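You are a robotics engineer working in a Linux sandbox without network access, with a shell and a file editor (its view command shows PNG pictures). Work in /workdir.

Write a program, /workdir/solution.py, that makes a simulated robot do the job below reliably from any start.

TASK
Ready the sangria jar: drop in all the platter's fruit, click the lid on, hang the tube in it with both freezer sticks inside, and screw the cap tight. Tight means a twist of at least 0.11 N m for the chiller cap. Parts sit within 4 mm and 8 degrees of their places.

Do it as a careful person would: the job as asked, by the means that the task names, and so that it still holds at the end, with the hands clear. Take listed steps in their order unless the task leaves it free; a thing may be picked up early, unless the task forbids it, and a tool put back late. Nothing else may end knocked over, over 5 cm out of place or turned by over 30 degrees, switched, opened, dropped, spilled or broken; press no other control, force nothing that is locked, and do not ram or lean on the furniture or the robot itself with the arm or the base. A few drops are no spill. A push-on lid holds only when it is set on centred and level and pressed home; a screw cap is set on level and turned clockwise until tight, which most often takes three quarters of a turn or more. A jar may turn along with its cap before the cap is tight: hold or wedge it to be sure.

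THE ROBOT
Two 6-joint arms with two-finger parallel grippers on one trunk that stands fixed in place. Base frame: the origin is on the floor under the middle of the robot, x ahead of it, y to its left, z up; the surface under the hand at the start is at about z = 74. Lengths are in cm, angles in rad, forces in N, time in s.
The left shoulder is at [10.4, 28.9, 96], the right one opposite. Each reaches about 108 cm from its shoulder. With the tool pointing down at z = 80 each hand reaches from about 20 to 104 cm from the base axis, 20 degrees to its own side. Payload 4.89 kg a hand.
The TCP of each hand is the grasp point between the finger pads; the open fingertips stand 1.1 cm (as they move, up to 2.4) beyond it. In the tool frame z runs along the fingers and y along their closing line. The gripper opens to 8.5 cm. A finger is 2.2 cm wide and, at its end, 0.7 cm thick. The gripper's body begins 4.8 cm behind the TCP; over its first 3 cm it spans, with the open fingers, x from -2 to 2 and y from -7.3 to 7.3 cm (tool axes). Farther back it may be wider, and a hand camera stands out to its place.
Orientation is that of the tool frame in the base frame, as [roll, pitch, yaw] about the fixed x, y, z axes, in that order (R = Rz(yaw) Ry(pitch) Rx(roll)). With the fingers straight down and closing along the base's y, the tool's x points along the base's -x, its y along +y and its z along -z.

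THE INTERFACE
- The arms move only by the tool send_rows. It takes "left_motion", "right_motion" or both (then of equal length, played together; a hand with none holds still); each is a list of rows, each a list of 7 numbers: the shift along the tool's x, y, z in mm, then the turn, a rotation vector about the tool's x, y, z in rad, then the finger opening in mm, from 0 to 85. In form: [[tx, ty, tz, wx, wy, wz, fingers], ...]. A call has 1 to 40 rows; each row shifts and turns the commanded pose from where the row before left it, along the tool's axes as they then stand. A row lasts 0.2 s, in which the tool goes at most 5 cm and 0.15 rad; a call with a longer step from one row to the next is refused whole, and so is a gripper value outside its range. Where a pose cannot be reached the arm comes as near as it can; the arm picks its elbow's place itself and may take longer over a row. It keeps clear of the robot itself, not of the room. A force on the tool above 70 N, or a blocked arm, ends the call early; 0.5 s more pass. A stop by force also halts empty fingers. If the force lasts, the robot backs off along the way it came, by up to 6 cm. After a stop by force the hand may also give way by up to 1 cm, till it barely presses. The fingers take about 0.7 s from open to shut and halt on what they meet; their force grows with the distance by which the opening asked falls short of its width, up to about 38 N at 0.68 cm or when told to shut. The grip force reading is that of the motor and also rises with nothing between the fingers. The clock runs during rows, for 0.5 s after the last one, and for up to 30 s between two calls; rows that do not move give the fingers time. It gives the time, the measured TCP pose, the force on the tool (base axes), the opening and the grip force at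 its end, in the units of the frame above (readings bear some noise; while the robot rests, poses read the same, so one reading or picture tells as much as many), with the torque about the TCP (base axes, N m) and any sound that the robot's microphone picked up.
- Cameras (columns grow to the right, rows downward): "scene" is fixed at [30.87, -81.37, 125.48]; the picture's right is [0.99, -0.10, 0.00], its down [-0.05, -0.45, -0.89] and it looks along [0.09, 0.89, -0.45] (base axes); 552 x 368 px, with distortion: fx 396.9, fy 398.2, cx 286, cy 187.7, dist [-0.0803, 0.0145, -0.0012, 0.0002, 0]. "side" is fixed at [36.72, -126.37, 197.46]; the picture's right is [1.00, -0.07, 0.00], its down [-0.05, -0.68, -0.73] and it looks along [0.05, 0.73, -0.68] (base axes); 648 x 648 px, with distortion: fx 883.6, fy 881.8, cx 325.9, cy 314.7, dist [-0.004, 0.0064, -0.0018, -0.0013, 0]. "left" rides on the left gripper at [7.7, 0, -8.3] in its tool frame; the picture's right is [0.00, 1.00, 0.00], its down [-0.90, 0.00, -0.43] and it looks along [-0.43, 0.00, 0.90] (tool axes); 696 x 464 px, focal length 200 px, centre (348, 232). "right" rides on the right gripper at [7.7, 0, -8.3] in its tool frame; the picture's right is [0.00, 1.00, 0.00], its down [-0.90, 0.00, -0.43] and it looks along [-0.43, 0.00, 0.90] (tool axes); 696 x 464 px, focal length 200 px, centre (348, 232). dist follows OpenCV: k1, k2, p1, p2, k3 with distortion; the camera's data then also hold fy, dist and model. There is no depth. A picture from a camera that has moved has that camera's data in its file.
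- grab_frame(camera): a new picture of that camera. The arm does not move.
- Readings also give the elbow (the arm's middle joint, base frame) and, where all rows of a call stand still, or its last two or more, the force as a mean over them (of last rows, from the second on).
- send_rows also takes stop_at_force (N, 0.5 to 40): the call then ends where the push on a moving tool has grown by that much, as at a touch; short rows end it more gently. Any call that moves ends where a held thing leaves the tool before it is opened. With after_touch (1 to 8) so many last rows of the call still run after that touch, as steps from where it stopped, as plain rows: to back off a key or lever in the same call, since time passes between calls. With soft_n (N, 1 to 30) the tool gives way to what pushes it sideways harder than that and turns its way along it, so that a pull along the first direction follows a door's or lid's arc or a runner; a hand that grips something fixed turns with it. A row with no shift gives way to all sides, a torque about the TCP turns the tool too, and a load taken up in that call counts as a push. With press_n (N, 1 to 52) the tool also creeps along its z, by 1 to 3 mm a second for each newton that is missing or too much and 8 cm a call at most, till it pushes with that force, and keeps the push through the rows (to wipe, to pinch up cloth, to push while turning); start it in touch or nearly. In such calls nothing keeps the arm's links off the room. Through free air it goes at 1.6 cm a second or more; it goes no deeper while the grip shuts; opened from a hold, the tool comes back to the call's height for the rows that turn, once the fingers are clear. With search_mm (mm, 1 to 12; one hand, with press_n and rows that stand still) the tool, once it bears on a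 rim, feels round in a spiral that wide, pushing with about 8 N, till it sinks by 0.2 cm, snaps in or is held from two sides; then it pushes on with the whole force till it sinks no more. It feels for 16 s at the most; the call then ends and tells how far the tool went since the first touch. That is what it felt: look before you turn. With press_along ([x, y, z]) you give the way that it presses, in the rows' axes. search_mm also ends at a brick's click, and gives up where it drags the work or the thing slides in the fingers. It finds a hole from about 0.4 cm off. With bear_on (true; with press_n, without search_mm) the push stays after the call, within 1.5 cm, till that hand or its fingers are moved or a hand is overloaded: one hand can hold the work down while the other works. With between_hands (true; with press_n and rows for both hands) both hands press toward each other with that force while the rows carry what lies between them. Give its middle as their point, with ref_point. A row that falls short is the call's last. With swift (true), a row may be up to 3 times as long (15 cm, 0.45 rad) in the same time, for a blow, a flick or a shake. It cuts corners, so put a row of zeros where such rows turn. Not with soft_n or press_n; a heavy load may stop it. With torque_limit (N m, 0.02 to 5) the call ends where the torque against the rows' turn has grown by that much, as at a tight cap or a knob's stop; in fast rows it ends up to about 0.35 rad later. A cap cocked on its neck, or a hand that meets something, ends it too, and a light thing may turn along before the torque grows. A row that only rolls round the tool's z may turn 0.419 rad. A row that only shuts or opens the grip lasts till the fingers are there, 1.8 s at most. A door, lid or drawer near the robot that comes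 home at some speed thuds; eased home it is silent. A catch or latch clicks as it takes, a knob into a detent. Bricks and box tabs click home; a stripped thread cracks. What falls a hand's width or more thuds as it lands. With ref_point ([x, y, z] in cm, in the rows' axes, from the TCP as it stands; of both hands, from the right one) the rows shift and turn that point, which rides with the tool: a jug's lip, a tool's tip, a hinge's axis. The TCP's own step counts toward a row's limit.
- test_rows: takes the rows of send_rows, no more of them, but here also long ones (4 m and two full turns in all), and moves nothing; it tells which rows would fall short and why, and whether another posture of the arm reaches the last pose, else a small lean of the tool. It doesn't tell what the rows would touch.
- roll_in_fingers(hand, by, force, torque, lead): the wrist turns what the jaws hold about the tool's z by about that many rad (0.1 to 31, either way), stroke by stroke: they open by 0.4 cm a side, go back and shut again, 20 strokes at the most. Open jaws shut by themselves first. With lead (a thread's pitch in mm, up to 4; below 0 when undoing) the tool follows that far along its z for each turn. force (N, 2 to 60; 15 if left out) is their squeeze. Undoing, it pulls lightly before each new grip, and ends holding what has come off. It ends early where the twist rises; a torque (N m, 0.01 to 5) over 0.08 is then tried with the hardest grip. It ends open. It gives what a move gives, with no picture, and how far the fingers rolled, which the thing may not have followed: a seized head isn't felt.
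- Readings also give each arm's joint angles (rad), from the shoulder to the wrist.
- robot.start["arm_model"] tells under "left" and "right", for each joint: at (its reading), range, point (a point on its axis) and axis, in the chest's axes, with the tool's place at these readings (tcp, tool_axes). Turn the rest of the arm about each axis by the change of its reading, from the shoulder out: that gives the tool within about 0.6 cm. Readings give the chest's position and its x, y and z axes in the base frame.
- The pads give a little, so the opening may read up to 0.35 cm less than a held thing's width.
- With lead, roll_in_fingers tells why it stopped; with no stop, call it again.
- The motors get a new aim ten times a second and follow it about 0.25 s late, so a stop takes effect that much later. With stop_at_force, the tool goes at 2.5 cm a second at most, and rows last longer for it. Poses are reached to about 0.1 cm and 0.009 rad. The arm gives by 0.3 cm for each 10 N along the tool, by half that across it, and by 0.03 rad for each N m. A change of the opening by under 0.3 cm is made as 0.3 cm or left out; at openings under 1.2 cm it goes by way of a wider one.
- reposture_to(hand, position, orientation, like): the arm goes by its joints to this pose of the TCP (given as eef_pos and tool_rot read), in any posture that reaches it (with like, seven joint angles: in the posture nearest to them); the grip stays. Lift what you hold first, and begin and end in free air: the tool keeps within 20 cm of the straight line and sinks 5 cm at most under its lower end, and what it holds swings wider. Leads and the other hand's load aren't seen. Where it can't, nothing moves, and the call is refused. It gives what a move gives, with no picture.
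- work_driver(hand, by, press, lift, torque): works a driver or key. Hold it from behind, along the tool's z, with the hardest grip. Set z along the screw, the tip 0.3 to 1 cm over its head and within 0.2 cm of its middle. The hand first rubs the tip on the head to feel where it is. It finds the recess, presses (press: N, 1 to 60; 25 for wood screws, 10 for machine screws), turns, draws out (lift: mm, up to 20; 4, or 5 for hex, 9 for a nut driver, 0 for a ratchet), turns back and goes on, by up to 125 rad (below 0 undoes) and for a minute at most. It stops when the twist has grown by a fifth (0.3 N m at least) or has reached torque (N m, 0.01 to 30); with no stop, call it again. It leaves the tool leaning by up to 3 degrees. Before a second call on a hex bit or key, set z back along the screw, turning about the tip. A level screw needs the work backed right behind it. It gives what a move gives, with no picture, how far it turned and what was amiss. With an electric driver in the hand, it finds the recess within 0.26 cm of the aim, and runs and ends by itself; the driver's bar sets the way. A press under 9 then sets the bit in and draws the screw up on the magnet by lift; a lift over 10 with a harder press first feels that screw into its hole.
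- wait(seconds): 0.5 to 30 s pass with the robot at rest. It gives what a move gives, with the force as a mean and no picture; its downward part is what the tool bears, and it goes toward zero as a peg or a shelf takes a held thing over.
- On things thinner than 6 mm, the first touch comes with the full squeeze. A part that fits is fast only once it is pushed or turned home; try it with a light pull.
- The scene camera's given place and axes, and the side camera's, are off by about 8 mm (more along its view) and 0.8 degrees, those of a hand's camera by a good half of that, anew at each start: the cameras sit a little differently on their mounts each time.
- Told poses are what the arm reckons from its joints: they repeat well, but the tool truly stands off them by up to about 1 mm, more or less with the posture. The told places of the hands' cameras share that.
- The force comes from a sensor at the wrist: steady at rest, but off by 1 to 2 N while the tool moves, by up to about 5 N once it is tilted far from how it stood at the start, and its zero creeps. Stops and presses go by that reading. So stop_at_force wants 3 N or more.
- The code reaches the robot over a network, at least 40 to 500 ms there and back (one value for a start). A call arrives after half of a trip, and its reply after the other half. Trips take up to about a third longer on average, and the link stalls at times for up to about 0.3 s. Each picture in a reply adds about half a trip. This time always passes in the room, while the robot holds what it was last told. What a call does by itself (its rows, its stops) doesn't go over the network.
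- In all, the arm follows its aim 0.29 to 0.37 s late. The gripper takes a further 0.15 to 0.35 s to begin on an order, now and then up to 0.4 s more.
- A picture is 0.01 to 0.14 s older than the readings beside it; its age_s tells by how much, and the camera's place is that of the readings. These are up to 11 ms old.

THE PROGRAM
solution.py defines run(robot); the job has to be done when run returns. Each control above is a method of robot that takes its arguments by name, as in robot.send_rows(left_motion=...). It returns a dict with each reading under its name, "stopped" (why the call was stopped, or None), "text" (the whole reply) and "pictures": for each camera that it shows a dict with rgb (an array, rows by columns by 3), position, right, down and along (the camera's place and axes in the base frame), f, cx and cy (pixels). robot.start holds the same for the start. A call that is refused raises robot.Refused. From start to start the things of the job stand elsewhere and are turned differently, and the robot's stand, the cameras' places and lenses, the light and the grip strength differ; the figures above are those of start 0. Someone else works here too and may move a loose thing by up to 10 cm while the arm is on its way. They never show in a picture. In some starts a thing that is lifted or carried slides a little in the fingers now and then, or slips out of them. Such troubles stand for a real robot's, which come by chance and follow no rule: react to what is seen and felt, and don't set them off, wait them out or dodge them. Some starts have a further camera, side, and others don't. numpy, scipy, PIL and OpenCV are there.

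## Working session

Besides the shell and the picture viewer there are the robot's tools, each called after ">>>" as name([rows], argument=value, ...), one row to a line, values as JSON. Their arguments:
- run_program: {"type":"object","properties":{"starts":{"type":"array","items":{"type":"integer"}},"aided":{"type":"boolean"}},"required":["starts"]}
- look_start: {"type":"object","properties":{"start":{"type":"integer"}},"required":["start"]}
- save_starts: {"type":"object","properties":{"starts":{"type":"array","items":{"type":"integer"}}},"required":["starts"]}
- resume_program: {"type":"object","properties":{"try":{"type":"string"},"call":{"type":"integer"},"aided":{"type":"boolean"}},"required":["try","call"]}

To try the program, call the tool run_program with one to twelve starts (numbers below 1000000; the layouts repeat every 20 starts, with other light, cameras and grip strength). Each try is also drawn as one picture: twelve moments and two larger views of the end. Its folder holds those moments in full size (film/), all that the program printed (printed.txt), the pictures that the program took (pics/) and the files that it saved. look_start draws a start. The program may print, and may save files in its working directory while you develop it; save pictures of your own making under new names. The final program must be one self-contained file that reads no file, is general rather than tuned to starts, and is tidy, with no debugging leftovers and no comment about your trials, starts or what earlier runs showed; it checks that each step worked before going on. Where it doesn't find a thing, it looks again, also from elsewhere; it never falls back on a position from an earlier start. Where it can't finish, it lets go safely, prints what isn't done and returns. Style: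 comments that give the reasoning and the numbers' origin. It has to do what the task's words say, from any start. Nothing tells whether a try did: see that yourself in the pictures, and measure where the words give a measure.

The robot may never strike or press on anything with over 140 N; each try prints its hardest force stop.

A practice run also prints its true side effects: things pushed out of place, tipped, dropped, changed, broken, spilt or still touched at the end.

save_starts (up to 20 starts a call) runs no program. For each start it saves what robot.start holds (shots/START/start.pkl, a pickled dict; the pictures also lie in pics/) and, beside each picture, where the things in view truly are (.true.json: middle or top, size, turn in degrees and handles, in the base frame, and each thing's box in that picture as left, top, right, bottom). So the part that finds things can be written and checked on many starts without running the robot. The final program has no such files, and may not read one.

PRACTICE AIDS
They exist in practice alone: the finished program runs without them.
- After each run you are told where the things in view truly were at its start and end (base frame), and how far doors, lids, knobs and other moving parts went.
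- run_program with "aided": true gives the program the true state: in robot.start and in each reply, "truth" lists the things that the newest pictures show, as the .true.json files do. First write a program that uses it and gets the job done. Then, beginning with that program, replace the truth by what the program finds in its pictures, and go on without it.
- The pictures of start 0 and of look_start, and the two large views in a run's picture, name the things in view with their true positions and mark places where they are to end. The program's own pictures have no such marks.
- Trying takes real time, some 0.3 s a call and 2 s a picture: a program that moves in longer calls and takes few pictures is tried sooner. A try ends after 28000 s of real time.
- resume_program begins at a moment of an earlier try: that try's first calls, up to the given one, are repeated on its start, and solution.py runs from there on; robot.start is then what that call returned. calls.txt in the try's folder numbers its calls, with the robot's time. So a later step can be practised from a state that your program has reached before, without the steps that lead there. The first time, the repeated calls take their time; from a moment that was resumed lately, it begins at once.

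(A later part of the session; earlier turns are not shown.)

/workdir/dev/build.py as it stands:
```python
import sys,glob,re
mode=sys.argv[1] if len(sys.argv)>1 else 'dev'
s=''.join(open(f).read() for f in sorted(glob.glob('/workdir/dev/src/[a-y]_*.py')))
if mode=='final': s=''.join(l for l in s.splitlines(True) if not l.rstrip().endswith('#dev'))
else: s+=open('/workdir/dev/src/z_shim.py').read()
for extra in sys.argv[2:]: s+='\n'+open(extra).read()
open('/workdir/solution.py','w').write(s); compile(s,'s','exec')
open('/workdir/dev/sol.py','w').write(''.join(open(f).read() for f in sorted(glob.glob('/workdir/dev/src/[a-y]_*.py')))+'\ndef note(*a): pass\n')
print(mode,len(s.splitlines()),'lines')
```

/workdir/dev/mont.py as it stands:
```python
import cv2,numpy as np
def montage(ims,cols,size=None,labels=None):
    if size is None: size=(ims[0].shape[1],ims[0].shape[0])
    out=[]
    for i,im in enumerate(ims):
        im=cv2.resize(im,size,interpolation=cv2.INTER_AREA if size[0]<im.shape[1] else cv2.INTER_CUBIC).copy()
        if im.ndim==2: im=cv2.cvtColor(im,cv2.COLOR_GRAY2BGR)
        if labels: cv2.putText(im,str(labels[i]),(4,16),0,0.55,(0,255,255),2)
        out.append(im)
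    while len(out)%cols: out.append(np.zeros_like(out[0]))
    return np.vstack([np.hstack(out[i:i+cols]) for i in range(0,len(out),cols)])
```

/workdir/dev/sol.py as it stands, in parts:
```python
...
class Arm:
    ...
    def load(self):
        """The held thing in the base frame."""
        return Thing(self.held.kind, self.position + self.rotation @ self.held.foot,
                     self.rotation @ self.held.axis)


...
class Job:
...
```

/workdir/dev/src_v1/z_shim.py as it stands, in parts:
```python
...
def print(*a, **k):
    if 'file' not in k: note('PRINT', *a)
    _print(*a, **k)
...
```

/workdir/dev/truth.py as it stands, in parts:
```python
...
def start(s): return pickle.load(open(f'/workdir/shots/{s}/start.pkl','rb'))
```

```bash
cd /workdir; ls runs | tail -30; ls runs/017_start20 | head -8; grep -n "#30[5-9] \|#31[0-9] " runs/017_start20/log.txt | cut -c1-220; grep -v "  > \|locate" runs/017_start20/log.txt | cut -c1-220 | tail -50; cat dev/data.py; cat dev/ed.py; cat dev/x_drop.py
```

```text
012_start3
012_start4
012_start5
012_start6
013_start10
013_start11
013_start12
013_start13
013_start7
013_start8
013_start9
014_start14
015_start14
016_start15
016_start16
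016_start17
016_start18
017_start20
017_start21
017_start22
017_start23
018_start22
019_start22
020_start14
020_start22
020_start23
021_start22
022_start22
022_start23
023_start22
calls.txt
film
film.png
log.txt
pics
printed.txt
snap_000_sweep.pkl
snap_001_sweep.pkl
422:511   > #305 install.pick.lower r [56.03, 6.28, 91.18] [3.14, 0.003, 3.11] w 5.92 0.10 F [0.2, 0.4, 0.9] M 0.06  
425:515   > #308 install.pick.lower r [56.02, 6.22, 85.32] [3.14, 0.003, 3.11] w 5.92 0.10 F [0.1, 0.4, 0.5] M 0.02  
428:519   > #311 install.pick.grip r [56.01, 6.22, 85.35] [3.14, 0.003, 3.11] w 4.17 22.10 F [0.1, 0.3, 0.3] M 0.02  
429:520   > #312 pick.rise.move r [56.02, 6.22, 102.12] [-3.138, 0.005, 3.11] w 0.77 2.20 F [-0.1, -0.2, -0.5] M 0.01  STOP stopped in row 5 (right hand): the held thing left the tool; the commanded pose is now the measu
431:522   > #313 let_go.release.grip r [56.03, 6.22, 102.13] [-3.138, 0.005, 3.11] w 2.27 0.10 F [-0.2, 0.2, -0.4] M 0.01  
432:524   > #314 inspect_jar.travel.move r [38.21, -1.29, 102.0] [-3.14, 0.005, 2.705] w 2.27 0.00 F [0.4, -0.2, 0.0] M 0.04  
435:527   > #317 travel.rise.move r [38.23, -1.31, 110.95] [3.136, 0.002, 2.707] w 2.27 0.10 F [0.8, 0.5, -0.9] M 0.02  
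436:529   > #318 sweep.travel.move r [40.85, -35.07, 111.04] [3.138, -0.003, 2.988] w 2.27 0.10 F [-0.2, 0.2, 0.8] M 0.04  
545 find tube (0.47 [ 65.15 -27.7   74.  ]) (0.46 [31.7 -5.8 74. ])
545 find freezer stick (1.00 [ 54.2 -23.2  74. ]) (0.99 [ 45.95 -35.65  74.  ]) (0.35 [26.75  4.25 74.  ])
545 find cap (0.94 [ 36.5  -19.75  74.  ]) (0.44 [ 20.   -32.05  74.  ])
567 find tube (0.42 [ 65.45 -27.7   74.  ]) (0.41 [ 55.7 -49.9  74. ])
567 find freezer stick (1.00 [ 54.2 -23.2  74. ]) (0.99 [ 45.95 -35.65  74.  ])
567 find cap (0.81 [ 36.8  -20.05  74.  ]) (0.44 [ 20.   -32.05  74.  ])
575 PRINT trying again: the tube is not to be seen
598 find tube (0.55 [28.85  4.55 74.  ]) (0.48 [21.35 -3.25 74.  ])
598 find freezer stick (1.00 [ 46.1  -35.65  74.  ]) (1.00 [ 54.35 -23.2   74.  ]) (0.34 [30.8   1.55 74.  ])
598 find cap (0.81 [ 36.8 -19.9  74. ]) (0.35 [39.8 32.6 74. ])
624 find tube (0.43 [24.95 -3.85 74.  ]) (0.41 [23.9  14.15 74.  ])
624 find freezer stick (1.00 [ 54.2 -23.2  74. ]) (1.00 [ 45.95 -35.65  74.  ])
624 find cap (0.87 [ 36.8 -19.9  74. ]) (0.38 [39.65 32.75 74.  ])
632 PRINT trying again: the tube is not to be seen
656 find tube (0.50 [32.3  -5.35 74.  ]) (0.42 [ 65.3  -26.95  74.  ])
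656 find freezer stick (1.00 [ 54.2 -23.2  74. ]) (0.99 [ 45.95 -35.65  74.  ]) (0.33 [27.05  4.25 74.  ])
656 find cap (0.98 [ 36.8 -19.9  74. ]) (0.36 [ 20.  -40.6  74. ])
679 find tube (0.47 [20.9   2.15 74.  ]) (0.44 [22.85 16.4  74.  ])
679 find freezer stick (1.00 [ 54.2 -23.2  74. ]) (0.99 [ 45.95 -35.65  74.  ])
679 find cap (0.87 [ 36.8 -19.9  74. ]) (0.39 [39.8  33.05 74.  ])
687 PRINT trying again: the tube is not to be seen
710 find tube (0.52 [24.65 -4.3  74.  ]) (0.46 [58.85  4.25 74.  ])
710 find freezer stick (1.00 [ 54.2  -23.05  74.  ]) (0.93 [ 46.7 -35.5  74. ]) (0.35 [30.5  0.8 74. ])
710 find cap (0.71 [ 36.95 -20.5   74.  ]) (0.38 [ 20.45 -18.25  74.  ])
734 find tube (0.43 [ 64.85 -27.25  74.  ]) (0.42 [ 56.15 -50.2   74.  ])
734 find freezer stick (1.00 [ 54.2 -23.2  74. ]) (0.99 [ 45.95 -35.8   74.  ])
734 find cap (0.79 [ 36.8  -20.35  74.  ]) (0.44 [ 20.  -32.2  74. ])
741 PRINT trying again: the tube is not to be seen
766 find tube (0.48 [33.05 -5.2  74.  ]) (0.47 [25.4  -4.15 74.  ])
766 find freezer stick (1.00 [ 54.05 -23.2   74.  ]) (0.99 [ 45.95 -35.65  74.  ])
766 find cap (0.94 [ 36.8 -19.9  74. ]) (0.38 [20.6 27.8 74. ])
789 find tube (0.44 [24.95 -3.7  74.  ]) (0.42 [25.1  21.35 74.  ])
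789 find freezer stick (1.00 [ 54.2 -23.2  74. ]) (0.99 [ 45.95 -35.65  74.  ])
789 find cap (0.86 [ 36.8 -19.9  74. ]) (0.38 [20.6 27.8 74. ])
797 PRINT trying again: the tube is not to be seen
823 find tube (0.50 [33.95  2.9  74.  ]) (0.47 [22.7  16.25 74.  ])
823 find freezer stick (1.00 [ 46.1  -35.65  74.  ]) (1.00 [ 54.35 -23.2   74.  ]) (0.32 [30.95  0.8  74.  ])
823 find cap (0.74 [ 36.95 -19.9   74.  ]) (0.37 [39.8  33.05 74.  ])
848 find tube (0.52 [21.05  2.15 74.  ]) (0.43 [23.  16.4 74. ])
848 find freezer stick (1.00 [ 54.2 -23.2  74. ]) (1.00 [ 45.95 -35.65  74.  ])
848 find cap (0.86 [ 36.95 -19.9   74.  ]) (0.39 [39.8 32.9 74. ])
857 PRINT trying again: the tube is not to be seen
881 find tube (0.48 [ 64.4 -26.8  74. ]) (0.47 [31.7 -5.8 74. ])
881 find freezer stick (1.00 [ 54.2 -23.2  74. ]) (1.00 [ 45.95 -35.65  74.  ]) (0.35 [26.9  4.4 74. ])
881 find cap (0.92 [ 36.35 -19.9   74.  ]) (0.44 [ 20.  -32.2  74. ])
904 find tube (0.43 [ 64.55 -26.65  74.  ]) (0.40 [ 26.  -36.7  74. ])
904 find freezer stick (1.00 [ 54.2 -23.2  74. ]) (1.00 [ 45.95 -35.65  74.  ]) (0.31 [30.65  0.8  74.  ])
904 find cap (0.80 [ 36.8  -20.05  74.  ]) (0.44 [ 20.  -32.2  74. ])
912 PRINT trying again: the tube is not to be seen
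916 PRINT not done: the tube, the first freezer stick, the second freezer stick, setting the cap on, tightening the cap
import pickle,glob,numpy as np
from scipy.spatial.transform import Rotation
from sol import *
from mont import montage
np.set_printoptions(precision=2,suppress=True,linewidth=170)
def cams(): return {h:(np.zeros(6),np.ones(3,'f4')) for h in('left','right')}
def views(d,pat,C,sl=slice(None)):
    out=[]
    for f in sorted(glob.glob(f'/workdir/runs/{d}/snap_{pat}.pkl'))[sl]:
        r=pickle.load(open(f,'rb')); h=list(r['pictures'])[0]; st=r['state']
        v=View(r['pictures'][h],np.array(st[h+'_eef_pos']),Rotation.from_euler('xyz',st[h+'_tool_rot']).as_matrix(),*C[h]); v.hand=h; v.truth=r.get('truth'); v.raw=r['pictures'][h]['rgb']; v.tag=f.split('snap_')[1][:-4]; v.state=st; out.append(v)
    return out
def show(v,g=110): return np.clip(v.rgb*g,0,255).astype('u1')[...,::-1].copy()
import re
def cal(d):
    L=[l for l in open(f'/workdir/runs/{d}/log.txt') if ' calibrated [' in l]
    C=cams()
    for h,l in zip(('right','left'),(L[0],L[-1])):
        a=re.findall(r'\[([^]]*)\]',l); C[h][0][:]=np.r_[np.array(a[0].split(),float),np.radians(np.array(a[1].split(),float))]
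    return C
def sub(f,a,b,n=1):
    f='/workdir/dev/src/'+f; s=open(f).read(); assert s.count(a)>=1,(f,a); assert n is None or s.count(a)==n,(s.count(a),a); open(f,'w').write(s.replace(a,b))
def cut(f,a,b,new):
    f='/workdir/dev/src/'+f; s=open(f).read(); i=s.index(a); j=s.index(b,i) if b else len(s); open(f,'w').write(s[:i]+new+s[j:])
def _run(robot):
    job = Job(robot); job.survey()
    rng = np.random.default_rng(int(job.jar.foot[0]*10))
    todo = [t for t in job.loose if t.kind is not FRUIT] + job.of_kind(FRUIT)[:3]
    for n, t in enumerate(todo):
        try:
            p0 = t.foot.copy(); job.carry_height = lambda: 90.
            job.pick(t); arm = job.arm; z = max(TRAVEL, TABLE + 23.5 + t.kind.grip)
            if rng.random() < .5:
                tgt = at_height(arm.position, max(arm.position[2] + 2, z - rng.uniform(0, 8)))
            else:
                arm.rise(z); d = unit((job.jar.foot - p0) * [1, 1, 0]); tgt = arm.position + d * min(8, apart(p0, job.jar.foot) - 9)
            rows = arm.rows(tgt, arm.yaw, 0.0); arm.held = None
            rows = [[*map(float, r), float(arm.opening)] for r in rows]; rows[-1][6] = 80.; rows += [[0, 0, 0, 0, 0, 0, 80.]] * 3
            if len(rows) > 5: rows[-5][6] = 80.
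            arm.opening = 80; arm.read(robot.send_rows(**{arm.side + '_motion': rows})); robot.wait(seconds=3)
            arm.rise(SURVEY); arm.travel(at_height(p0 + [6, 0, 0], SURVEY)); arm.settle(); tr = robot.grab_frame(camera=arm.side)['truth']
            c = [u for u in tr if t.kind.name.split()[-1] in u['name'] or t.kind is FRUIT and ('chunk' in u['name'] or 'straw' in u['name'])]
            u = min(c, key=lambda u: apart(u['centre'], tgt)) if c else None
            note('DROP', t.kind.name, 'from', tgt, u and (u['name'], u['centre'], 'moved', apart(u['centre'], tgt), 'tilt', u['tilt'], 'yaw', u['yaw'], u['foot_top_z']))
            if u:
                def above(): arm.travel(at_height(np.add(u['centre'], [4, 0, 0]), TRAVEL)); arm.look()
                above()
        except Trouble as e: note('DROP fail', t.kind.name, e); job.arm.held = None; job.arm.grip(80); job.arm.rise()
    def after(): job.sweep(job.left); job.sweep(job.right)
    after()
```

```bash
cd /workdir; grep -h "DROP" runs/016_start1*/log.txt | cut -c1-200; python - <<'E'
import pickle
s=pickle.load(open('/workdir/runs/017_start20/snap_000_sweep.pkl','rb'))
print(s.keys())
import glob
d=pickle.load(open(glob.glob('/workdir/shots/*/start.pkl')[0],'rb'))
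import json
print(json.dumps(d['arm_model']['right'])[:1500])
E
```

```text
131 DROP lid from [ 30.41 -11.73  97.61] (jar lid [30.4, -11.1, 75.6] moved 0.63 tilt 0 yaw -165.00 [74.0, 77.2])
164 DROP tube from [ 47.09 -25.48 108.75] (chiller tube [53.3, -24.5, 75.9] moved 6.29 tilt 87 yaw -72.00 [73.1, 78.7])
196 DROP freezer stick from [ 45.04 -17.53 103.06] (freezer stick [44.9, -15.5, 76.4] moved 2.04 tilt 0 yaw -98.00 [74.0, 78.8])
214 DROP fail freezer stick the hand met something at the freezer stick
248 DROP cap from [ 38.19 -37.46 100.89] (chiller cap [38.6, -39.0, 75.4] moved 1.59 tilt 0 yaw 93.00 [74.0, 76.9])
286 DROP fruit from [ 45.91  13.49 101.92] (orange chunk [47.6, 12.8, 75.5] moved 1.83 tilt 90 yaw 151.00 [73.5, 77.5])
323 DROP fruit from [47.39 28.95 99.37] (small strawberry [47.3, 28.8, 75.9] moved 0.17 tilt 0 yaw 52.00 [74.5, 77.3])
363 DROP fruit from [ 36.08  21.82 102.03] (apple chunk [33.4, 23.5, 75.7] moved 3.17 tilt 0 yaw 76.00 [74.5, 77.0])
138 DROP lid from [ 37.57 -18.11  97.95] (jar lid [37.9, -18.6, 75.6] moved 0.59 tilt 0 yaw -160.00 [74.0, 77.2])
168 DROP tube from [ 30.48  -6.42 106.8 ] (chiller tube [30.6, -6.6, 79.3] moved 0.22 tilt 0 yaw -149.00 [74.0, 84.6])
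205 DROP freezer stick from [ 37.57 -22.72 103.06] (freezer stick [28.6, -31.3, 76.4] moved 12.42 tilt 0 yaw -73.00 [74.0, 78.8])
225 DROP fail freezer stick the fingers missed the freezer stick
261 DROP cap from [ 49.97 -17.65 101.96] (chiller cap [36.1, -52.4, 76.6] moved 37.42 tilt 90 yaw 65.00 [73.3, 79.8])
307 DROP fruit from [ 48.67  16.52 102.04] (orange chunk [45.3, 14.5, 75.8] moved 3.93 tilt 90 yaw -97.00 [73.8, 77.8])
348 DROP fruit from [ 44.54  11.75 102.  ] (orange chunk [45.3, 14.5, 75.8] moved 2.86 tilt 90 yaw -97.00 [73.8, 77.8])
386 DROP fruit from [46.71 31.85 97.36] (small strawberry [46.5, 34.3, 76.0] moved 2.46 tilt 89 yaw 8.00 [73.8, 78.1])
165 DROP lid from [ 37.29   0.58 102.08] (jar lid [34.3, -1.2, 75.6] moved 3.47 tilt 0 yaw 80.00 [74.0, 77.2])
206 DROP tube from [ 40.48 -10.09 108.75] (chiller tube [43.0, 0.8, 75.9] moved 11.18 tilt 87 yaw 114.00 [73.4, 78.4])
224 DROP fail freezer stick the freezer stick is not where it was
232 DROP fail freezer stick the freezer stick is not where it was
272 DROP cap from [ 51.13 -13.96 101.98] (chiller cap [51.9, -15.2, 75.4] moved 1.46 tilt 0 yaw 63.00 [74.0, 76.9])
320 DROP fruit from [ 46.21  36.35 100.47] (orange chunk [46.6, 33.2, 75.8] moved 3.17 tilt 90 yaw 148.00 [74.3, 77.4])
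370 DROP fruit from [ 34.76  36.79 101.99] (apple chunk [33.0, 38.7, 75.7] moved 2.60 tilt 0 yaw 75.00 [74.5, 77.0])
392 DROP fail fruit the hand met something at the fruit
146 DROP lid from [ 40.19  -3.65 101.99] (jar lid [39.7, -3.2, 75.6] moved 0.66 tilt 0 yaw 130.00 [74.0, 77.2])
176 DROP tube from [ 33.23   9.6  107.15] (chiller tube [38.5, 10.5, 75.9] moved 5.35 tilt 87 yaw 90.00 [73.3, 78.5])
213 DROP freezer stick from [ 59.85 -21.11 103.05] (freezer stick [59.7, -21.0, 76.4] moved 0.19 tilt 0 yaw 17.00 [74.0, 78.8])
246 DROP freezer stick from [ 46.4  -17.87 101.73] (freezer stick [59.7, -21.0, 76.4] moved 13.66 tilt 0 yaw 17.00 [74.0, 78.8])
282 DROP cap from [ 35.29 -17.44 102.  ] (chiller cap [35.5, -17.3, 75.4] moved 0.25 tilt 0 yaw 55.00 [74.0, 76.9])
326 DROP fruit from [53.28 26.63 98.54] (orange chunk [55.2, 25.1, 75.8] moved 2.46 tilt 90 yaw -89.00 [74.3, 77.4])
368 DROP fruit from [40.5  34.77 94.35] (orange chunk [40.9, 33.3, 75.7] moved 1.52 tilt 0 yaw -123.00 [74.5, 77.0])
410 DROP fruit from [ 48.19  13.31 101.99] (orange chunk [53.8, 11.7, 75.2] moved 5.83 tilt 180 yaw -56.00 [74.0, 76.5])
dict_keys(['stopped', 'text', 'taken', 'pictures', 'state'])
{"at": [0.26564, 0.12689, 0.0, 1.6893, 1.81776, 1.56992, 0.26738], "range": [[-2.96706, 2.96706], [-1.65806, 1.95477], [0.0, 0.0], [0.03491, 2.86234], [-1.15192, 4.76475], [-2.96706, 2.96706], [-3.05433, 3.05433]], "point": [[6.0, -42.0, 0.0], [2.38, -28.68, 0.0], [2.38, -28.68, 0.0], [11.01, -39.91, 42.16], [47.7, -29.93, 32.63], [44.37, -17.68, 32.63], [54.03, -15.04, 22.65]], "axis": [[0.0, 0.0, 1.0], [-0.2625, 0.9649, 0.0], [0.0, 0.0, 0.0], [-0.2625, 0.9649, 0.0], [0.2625, -0.9649, 0.0], [-0.9649, -0.2625, -0.0015], [0.0012, 0.0011, -1.0]], "slides": [false, false, false, false, false, false, false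], "tcp": [54.04, -15.02, 8.44], "tool_axes": [[-1.0, 0.0017, -0.0012], [0.0017, 1.0, 0.0012], [0.0012, 0.0011, -1.0]]}
```

View /workdir/runs/017_start20/film.png

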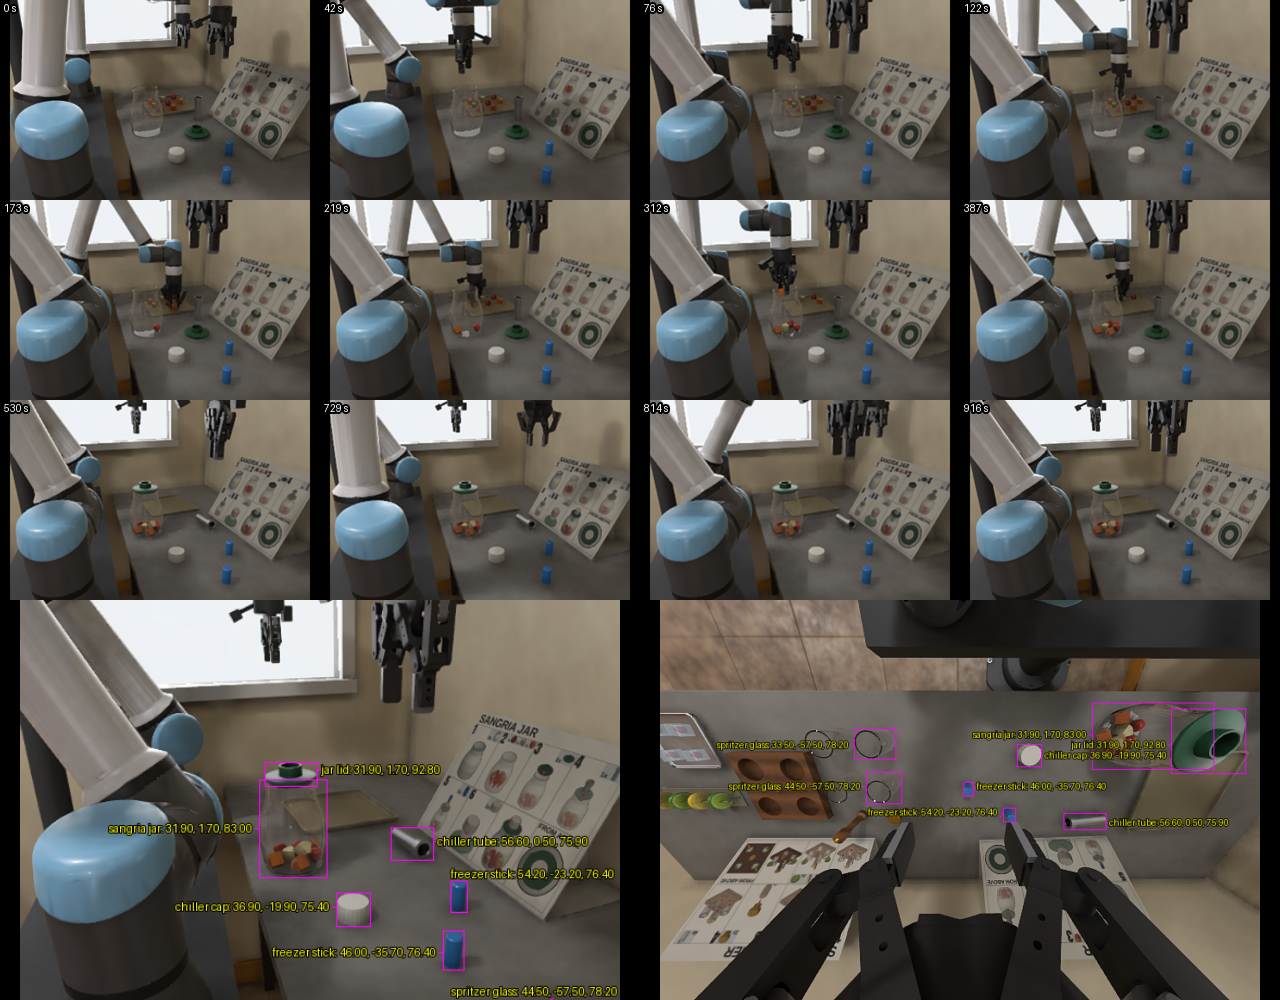

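```bash
cd /workdir; python - <<'E'
import glob,json,numpy as np
np.set_printoptions(precision=0,suppress=True,linewidth=200)
for s in range(20):
    T={}
    for f in glob.glob(f'shots/{s}/pics/*.true.json')+glob.glob(f'shots/{s}/*.true.json'):
        d=json.load(open(f))
        d=d if isinstance(d,list) else d.get('things',d)
        for t in d: T[(t['name'],tuple(t['centre']))]=t
    g=lambda n:[np.array(k[1][:2]) for k in T if n in k[0]]
    j=g('sangria jar')[0]; fr=np.array(g('chunk')+g('straw'))
    p=[t for k,t in T.items() if 'platter' in k[0]]
    print(s,'jar',j,'L %.0f R %.0f'%(np.linalg.norm(j-[6,42]),np.linalg.norm(j-[6,-42])),'fruitR %.0f'%np.linalg.norm(fr-[6,-42],axis=1).max(),'pl',p and (p[0]['centre'][:2],p[0].get('size'),p[0]['yaw']),'lid',*g('jar lid'),'tube',*g('tube'),'st',*g('freezer'),'cap',*g('cap'))
E
cat > /workdir/dev/x_test.py <<'E'
def _run(robot):
    job = Job(robot); arm = job.right
    for tgt, yaw, pitch in (([55, -10, 100], 0, 0.8), ([30, -25, 80], 0.5, 0.8), ([90, 20, 80], 0, -0.8), ([55, -10, 78], 3.0, 0.8), ([55, -10, 78], -2.2, -0.8)):
        rows = [[*map(float, r), 80.] for r in arm.rows(np.array(tgt, float), yaw, pitch)]
        r = robot.test_rows(right_motion=rows); print(len(rows), {k: v for k, v in r.items() if not k.startswith(('left', 'right', 'chest'))})
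E
cd dev; python build.py dev x_test.py
```

```text
0 jar [32.  2.] L 48 R 51 fruitR 91 pl ([48.5, 26.8], [24.0, 24.0, 1.4], -86.0) lid [50. -6.] tube [56.  6.] st [ 54. -23.] [ 46. -36.] cap [ 37. -20.]
1 jar [58. -6.] L 71 R 63 fruitR 97 pl ([51.6, 32.3], [24.0, 24.0, 1.4], -88.0) lid [41.  2.] tube [44. 15.] st [62. 10.] [ 47. -19.] cap [ 63. -28.]
2 jar [38.  1.] L 52 R 54 fruitR 85 pl ([42.3, 24.1], [24.0, 24.0, 1.4], -97.0) lid [ 42. -17.] tube [ 28. -28.] st [ 57. -30.] [ 45. -28.] cap [56. -7.]
3 jar [50. -1.] L 61 R 60 fruitR 85 pl ([40.2, 25.8], [24.0, 24.0, 1.4], -104.0) lid [ 32. -10.] tube [ 53. -20.] st [33.  0.] [ 46. -27.] cap [ 38. -27.]
4 jar [55. -7.] L 69 R 60 fruitR 102 pl ([58.6, 33.2], [24.0, 24.0, 1.4], -88.0) lid [39. -8.] tube [37.  6.] st [ 51. -21.] [ 60. -31.] cap [ 41. -22.]
5 jar [46.  6.] L 54 R 63 fruitR 94 pl ([45.2, 33.0], [24.0, 24.0, 1.4], -67.0) lid [31.  5.] tube [ 41. -18.] st [28. -9.] [ 34. -32.] cap [57. -8.]
6 jar [50. -4.] L 64 R 58 fruitR 89 pl ([51.0, 23.5], [24.0, 24.0, 1.4], -105.0) lid [ 61. -32.] tube [64. -0.] st [65. -6.] [37.  5.] cap [ 46. -22.]
7 jar [55.  6.] L 61 R 69 fruitR 100 pl ([56.7, 32.5], [24.0, 24.0, 1.4], -100.0) lid [40.  4.] tube [ 66. -31.] st [ 56. -15.] [69.  3.] cap [ 45. -23.]
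8 jar [57.  5.] L 63 R 70 fruitR 93 pl ([43.7, 33.2], [24.0, 24.0, 1.4], -94.0) lid [ 39. -12.] tube [34. -1.] st [ 45. -22.] [41.  2.] cap [ 35. -24.]
9 jar [ 40. -13.] L 65 R 45 fruitR 92 pl [] lid [ 59. -30.] tube [ 65. -14.] st [ 37. -30.] [56.  5.] cap [56. -2.]
10 jar [50. -5.] L 64 R 57 fruitR 95 pl ([54.0, 28.9], [24.0, 24.0, 1.4], -78.0) lid [ 41. -20.] tube [ 57. -30.] st [38. -8.] [ 44. -32.] cap [39. -2.]
11 jar [72.  0.] L 78 R 79 fruitR 104 pl [] lid [55. -8.] tube [ 52. -28.] st [ 53. -19.] [ 85. -32.] cap [ 80. -17.]
12 jar [43.  2.] L 55 R 58 fruitR 88 pl ([42.9, 26.7], [24.0, 24.0, 1.4], -77.0) lid [ 45. -20.] tube [ 32. -23.] st [56.  0.] [ 33. -14.] cap [30.  2.]
13 jar [54.  1.] L 63 R 64 fruitR 103 pl ([62.2, 32.1], [24.0, 24.0, 1.4], -90.0) lid [35. -4.] tube [ 50. -28.] st [ 36. -16.] [ 58. -28.] cap [38. 10.]
14 jar [49. 13.] L 52 R 70 fruitR 100 pl ([46.8, 38.1], [24.0, 24.0, 1.4], -83.0) lid [38. -3.] tube [ 55. -19.] st [29. 24.] [ 29. -23.] cap [ 36. -16.]
15 jar [44. -5.] L 61 R 53 fruitR 82 pl ([40.0, 22.5], [24.0, 24.0, 1.4], -98.0) lid [ 30. -12.] tube [ 48. -34.] st [ 42. -16.] [ 46. -26.] cap [ 38. -38.]
16 jar [53.  1.] L 62 R 64 fruitR 84 pl ([39.8, 24.9], [24.0, 24.0, 1.4], -94.0) lid [ 38. -18.] tube [30. -6.] st [ 29. -31.] [ 34. -30.] cap [ 49. -26.]
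17 jar [39. 10.] L 46 R 62 fruitR 95 pl ([39.6, 37.6], [24.0, 24.0, 1.4], -99.0) lid [36. -7.] tube [ 41. -18.] st [54. -7.] [49. -6.] cap [ 55. -21.]
18 jar [51.  4.] L 59 R 64 fruitR 90 pl ([46.5, 27.8], [24.0, 24.0, 1.4], -99.0) lid [34. -8.] tube [33. 10.] st [ 46. -18.] [ 60. -21.] cap [ 30. -24.]
19 jar [51.  5.] L 59 R 65 fruitR 95 pl ([42.1, 35.5], [24.0, 24.0, 1.4], -92.0) lid [34. -3.] tube [60. 27.] st [ 46. -19.] [ 58. -11.] cap [ 48. -10.]
dev 1124 lines
```

>>> run_program(starts=[0])

```text
start 0: the program ran to its end; ended at 0 s after 5 calls; force stops 0; side effects: none; picture: runs/024_start0/film.png
truly, at the start (base frame, cm): sangria jar middle [31.9, 1.7, 83.0], turned 153.0 degrees; orange chunk middle [40.9, 32.4, 75.7], turned -129.0 degrees; orange chunk middle [49.5, 20.1, 75.7], turned 113.0 degrees; orange chunk middle [55.2, 27.2, 75.7], turned -118.0 degrees; apple chunk middle [41.9, 26.4, 75.7], turned 89.0 degrees; apple chunk middle [47.9, 33.4, 75.7], turned 72.0 degrees; small strawberry middle [42.6, 19.3, 75.9], turned -159.0 degrees; small strawberry middle [48.6, 26.5, 75.9], turned -89.0 degrees; small strawberry middle [54.4, 34.7, 75.9], turned 50.0 degrees; chiller tube middle [56.0, 6.3, 79.3], turned 94.0 degrees; freezer stick middle [54.2, -23.2, 76.4], turned 46.0 degrees; freezer stick middle [46.0, -35.7, 76.4], turned 155.0 degrees; jar lid middle [50.0, -6.4, 75.6], turned 155.0 degrees; chiller cap middle [36.9, -19.9, 75.4], turned 132.0 degrees; leaflet middle [73.9, -10.0, 87.3], turned -88.0 degrees; fruit platter middle [48.5, 26.8, 74.7], turned -86.0 degrees
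truly, at the end (base frame, cm): sangria jar middle [31.9, 1.7, 83.0], turned 153.0 degrees; orange chunk middle [40.9, 32.4, 75.7], turned -129.0 degrees; orange chunk middle [49.5, 20.1, 75.7], turned 113.0 degrees; orange chunk middle [55.2, 27.2, 75.7], turned -118.0 degrees; apple chunk middle [41.9, 26.4, 75.7], turned 89.0 degrees; apple chunk middle [47.9, 33.4, 75.7], turned 72.0 degrees; small strawberry middle [42.6, 19.3, 75.9], turned -159.0 degrees; small strawberry middle [48.6, 26.5, 75.9], turned -89.0 degrees; small strawberry middle [54.4, 34.7, 75.9], turned 50.0 degrees; chiller tube middle [56.0, 6.3, 79.3], turned 94.0 degrees; freezer stick middle [54.2, -23.2, 76.4], turned 46.0 degrees; freezer stick middle [46.0, -35.7, 76.4], turned 155.0 degrees; jar lid middle [50.0, -6.4, 75.6], turned 155.0 degrees; chiller cap middle [36.9, -19.9, 75.4], turned 132.0 degrees; leaflet middle [73.9, -10.0, 87.3], turned -88.0 degrees; fruit platter middle [48.5, 26.8, 74.7], turned -86.0 degrees
7 {'stopped': None, 'text': 'every row is in reach', 'every row is in reach': '', 'pictures': {}}
11 {'stopped': None, 'text': "right hand would fall short: row 9, 10, 11 (row 9: the arm would meet the robot's body; short by 3.9 cm and 0.087 rad; no clear posture reaches the last pose from here; it does with the tool turned by [-0.244, 0.454, 0.0] rad about the base axes)", 'pictures': {}}
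12 {'stopped': None, 'text': 'right hand would fall short: row 6, 7, 8, 9, 10, 11, 12 (row 6: joint 3 at its end (1 is at the shoulder); short by 3.3 cm and 0.052 rad; no clear posture reaches the last pose from here)', 'pictures': {}}
24 {'stopped': None, 'text': 'every row is in reach', 'every row is in reach': '', 'pictures': {}}
18 {'stopped': None, 'text': 'every row is in reach', 'every row is in reach': '', 'pictures': {}}
```

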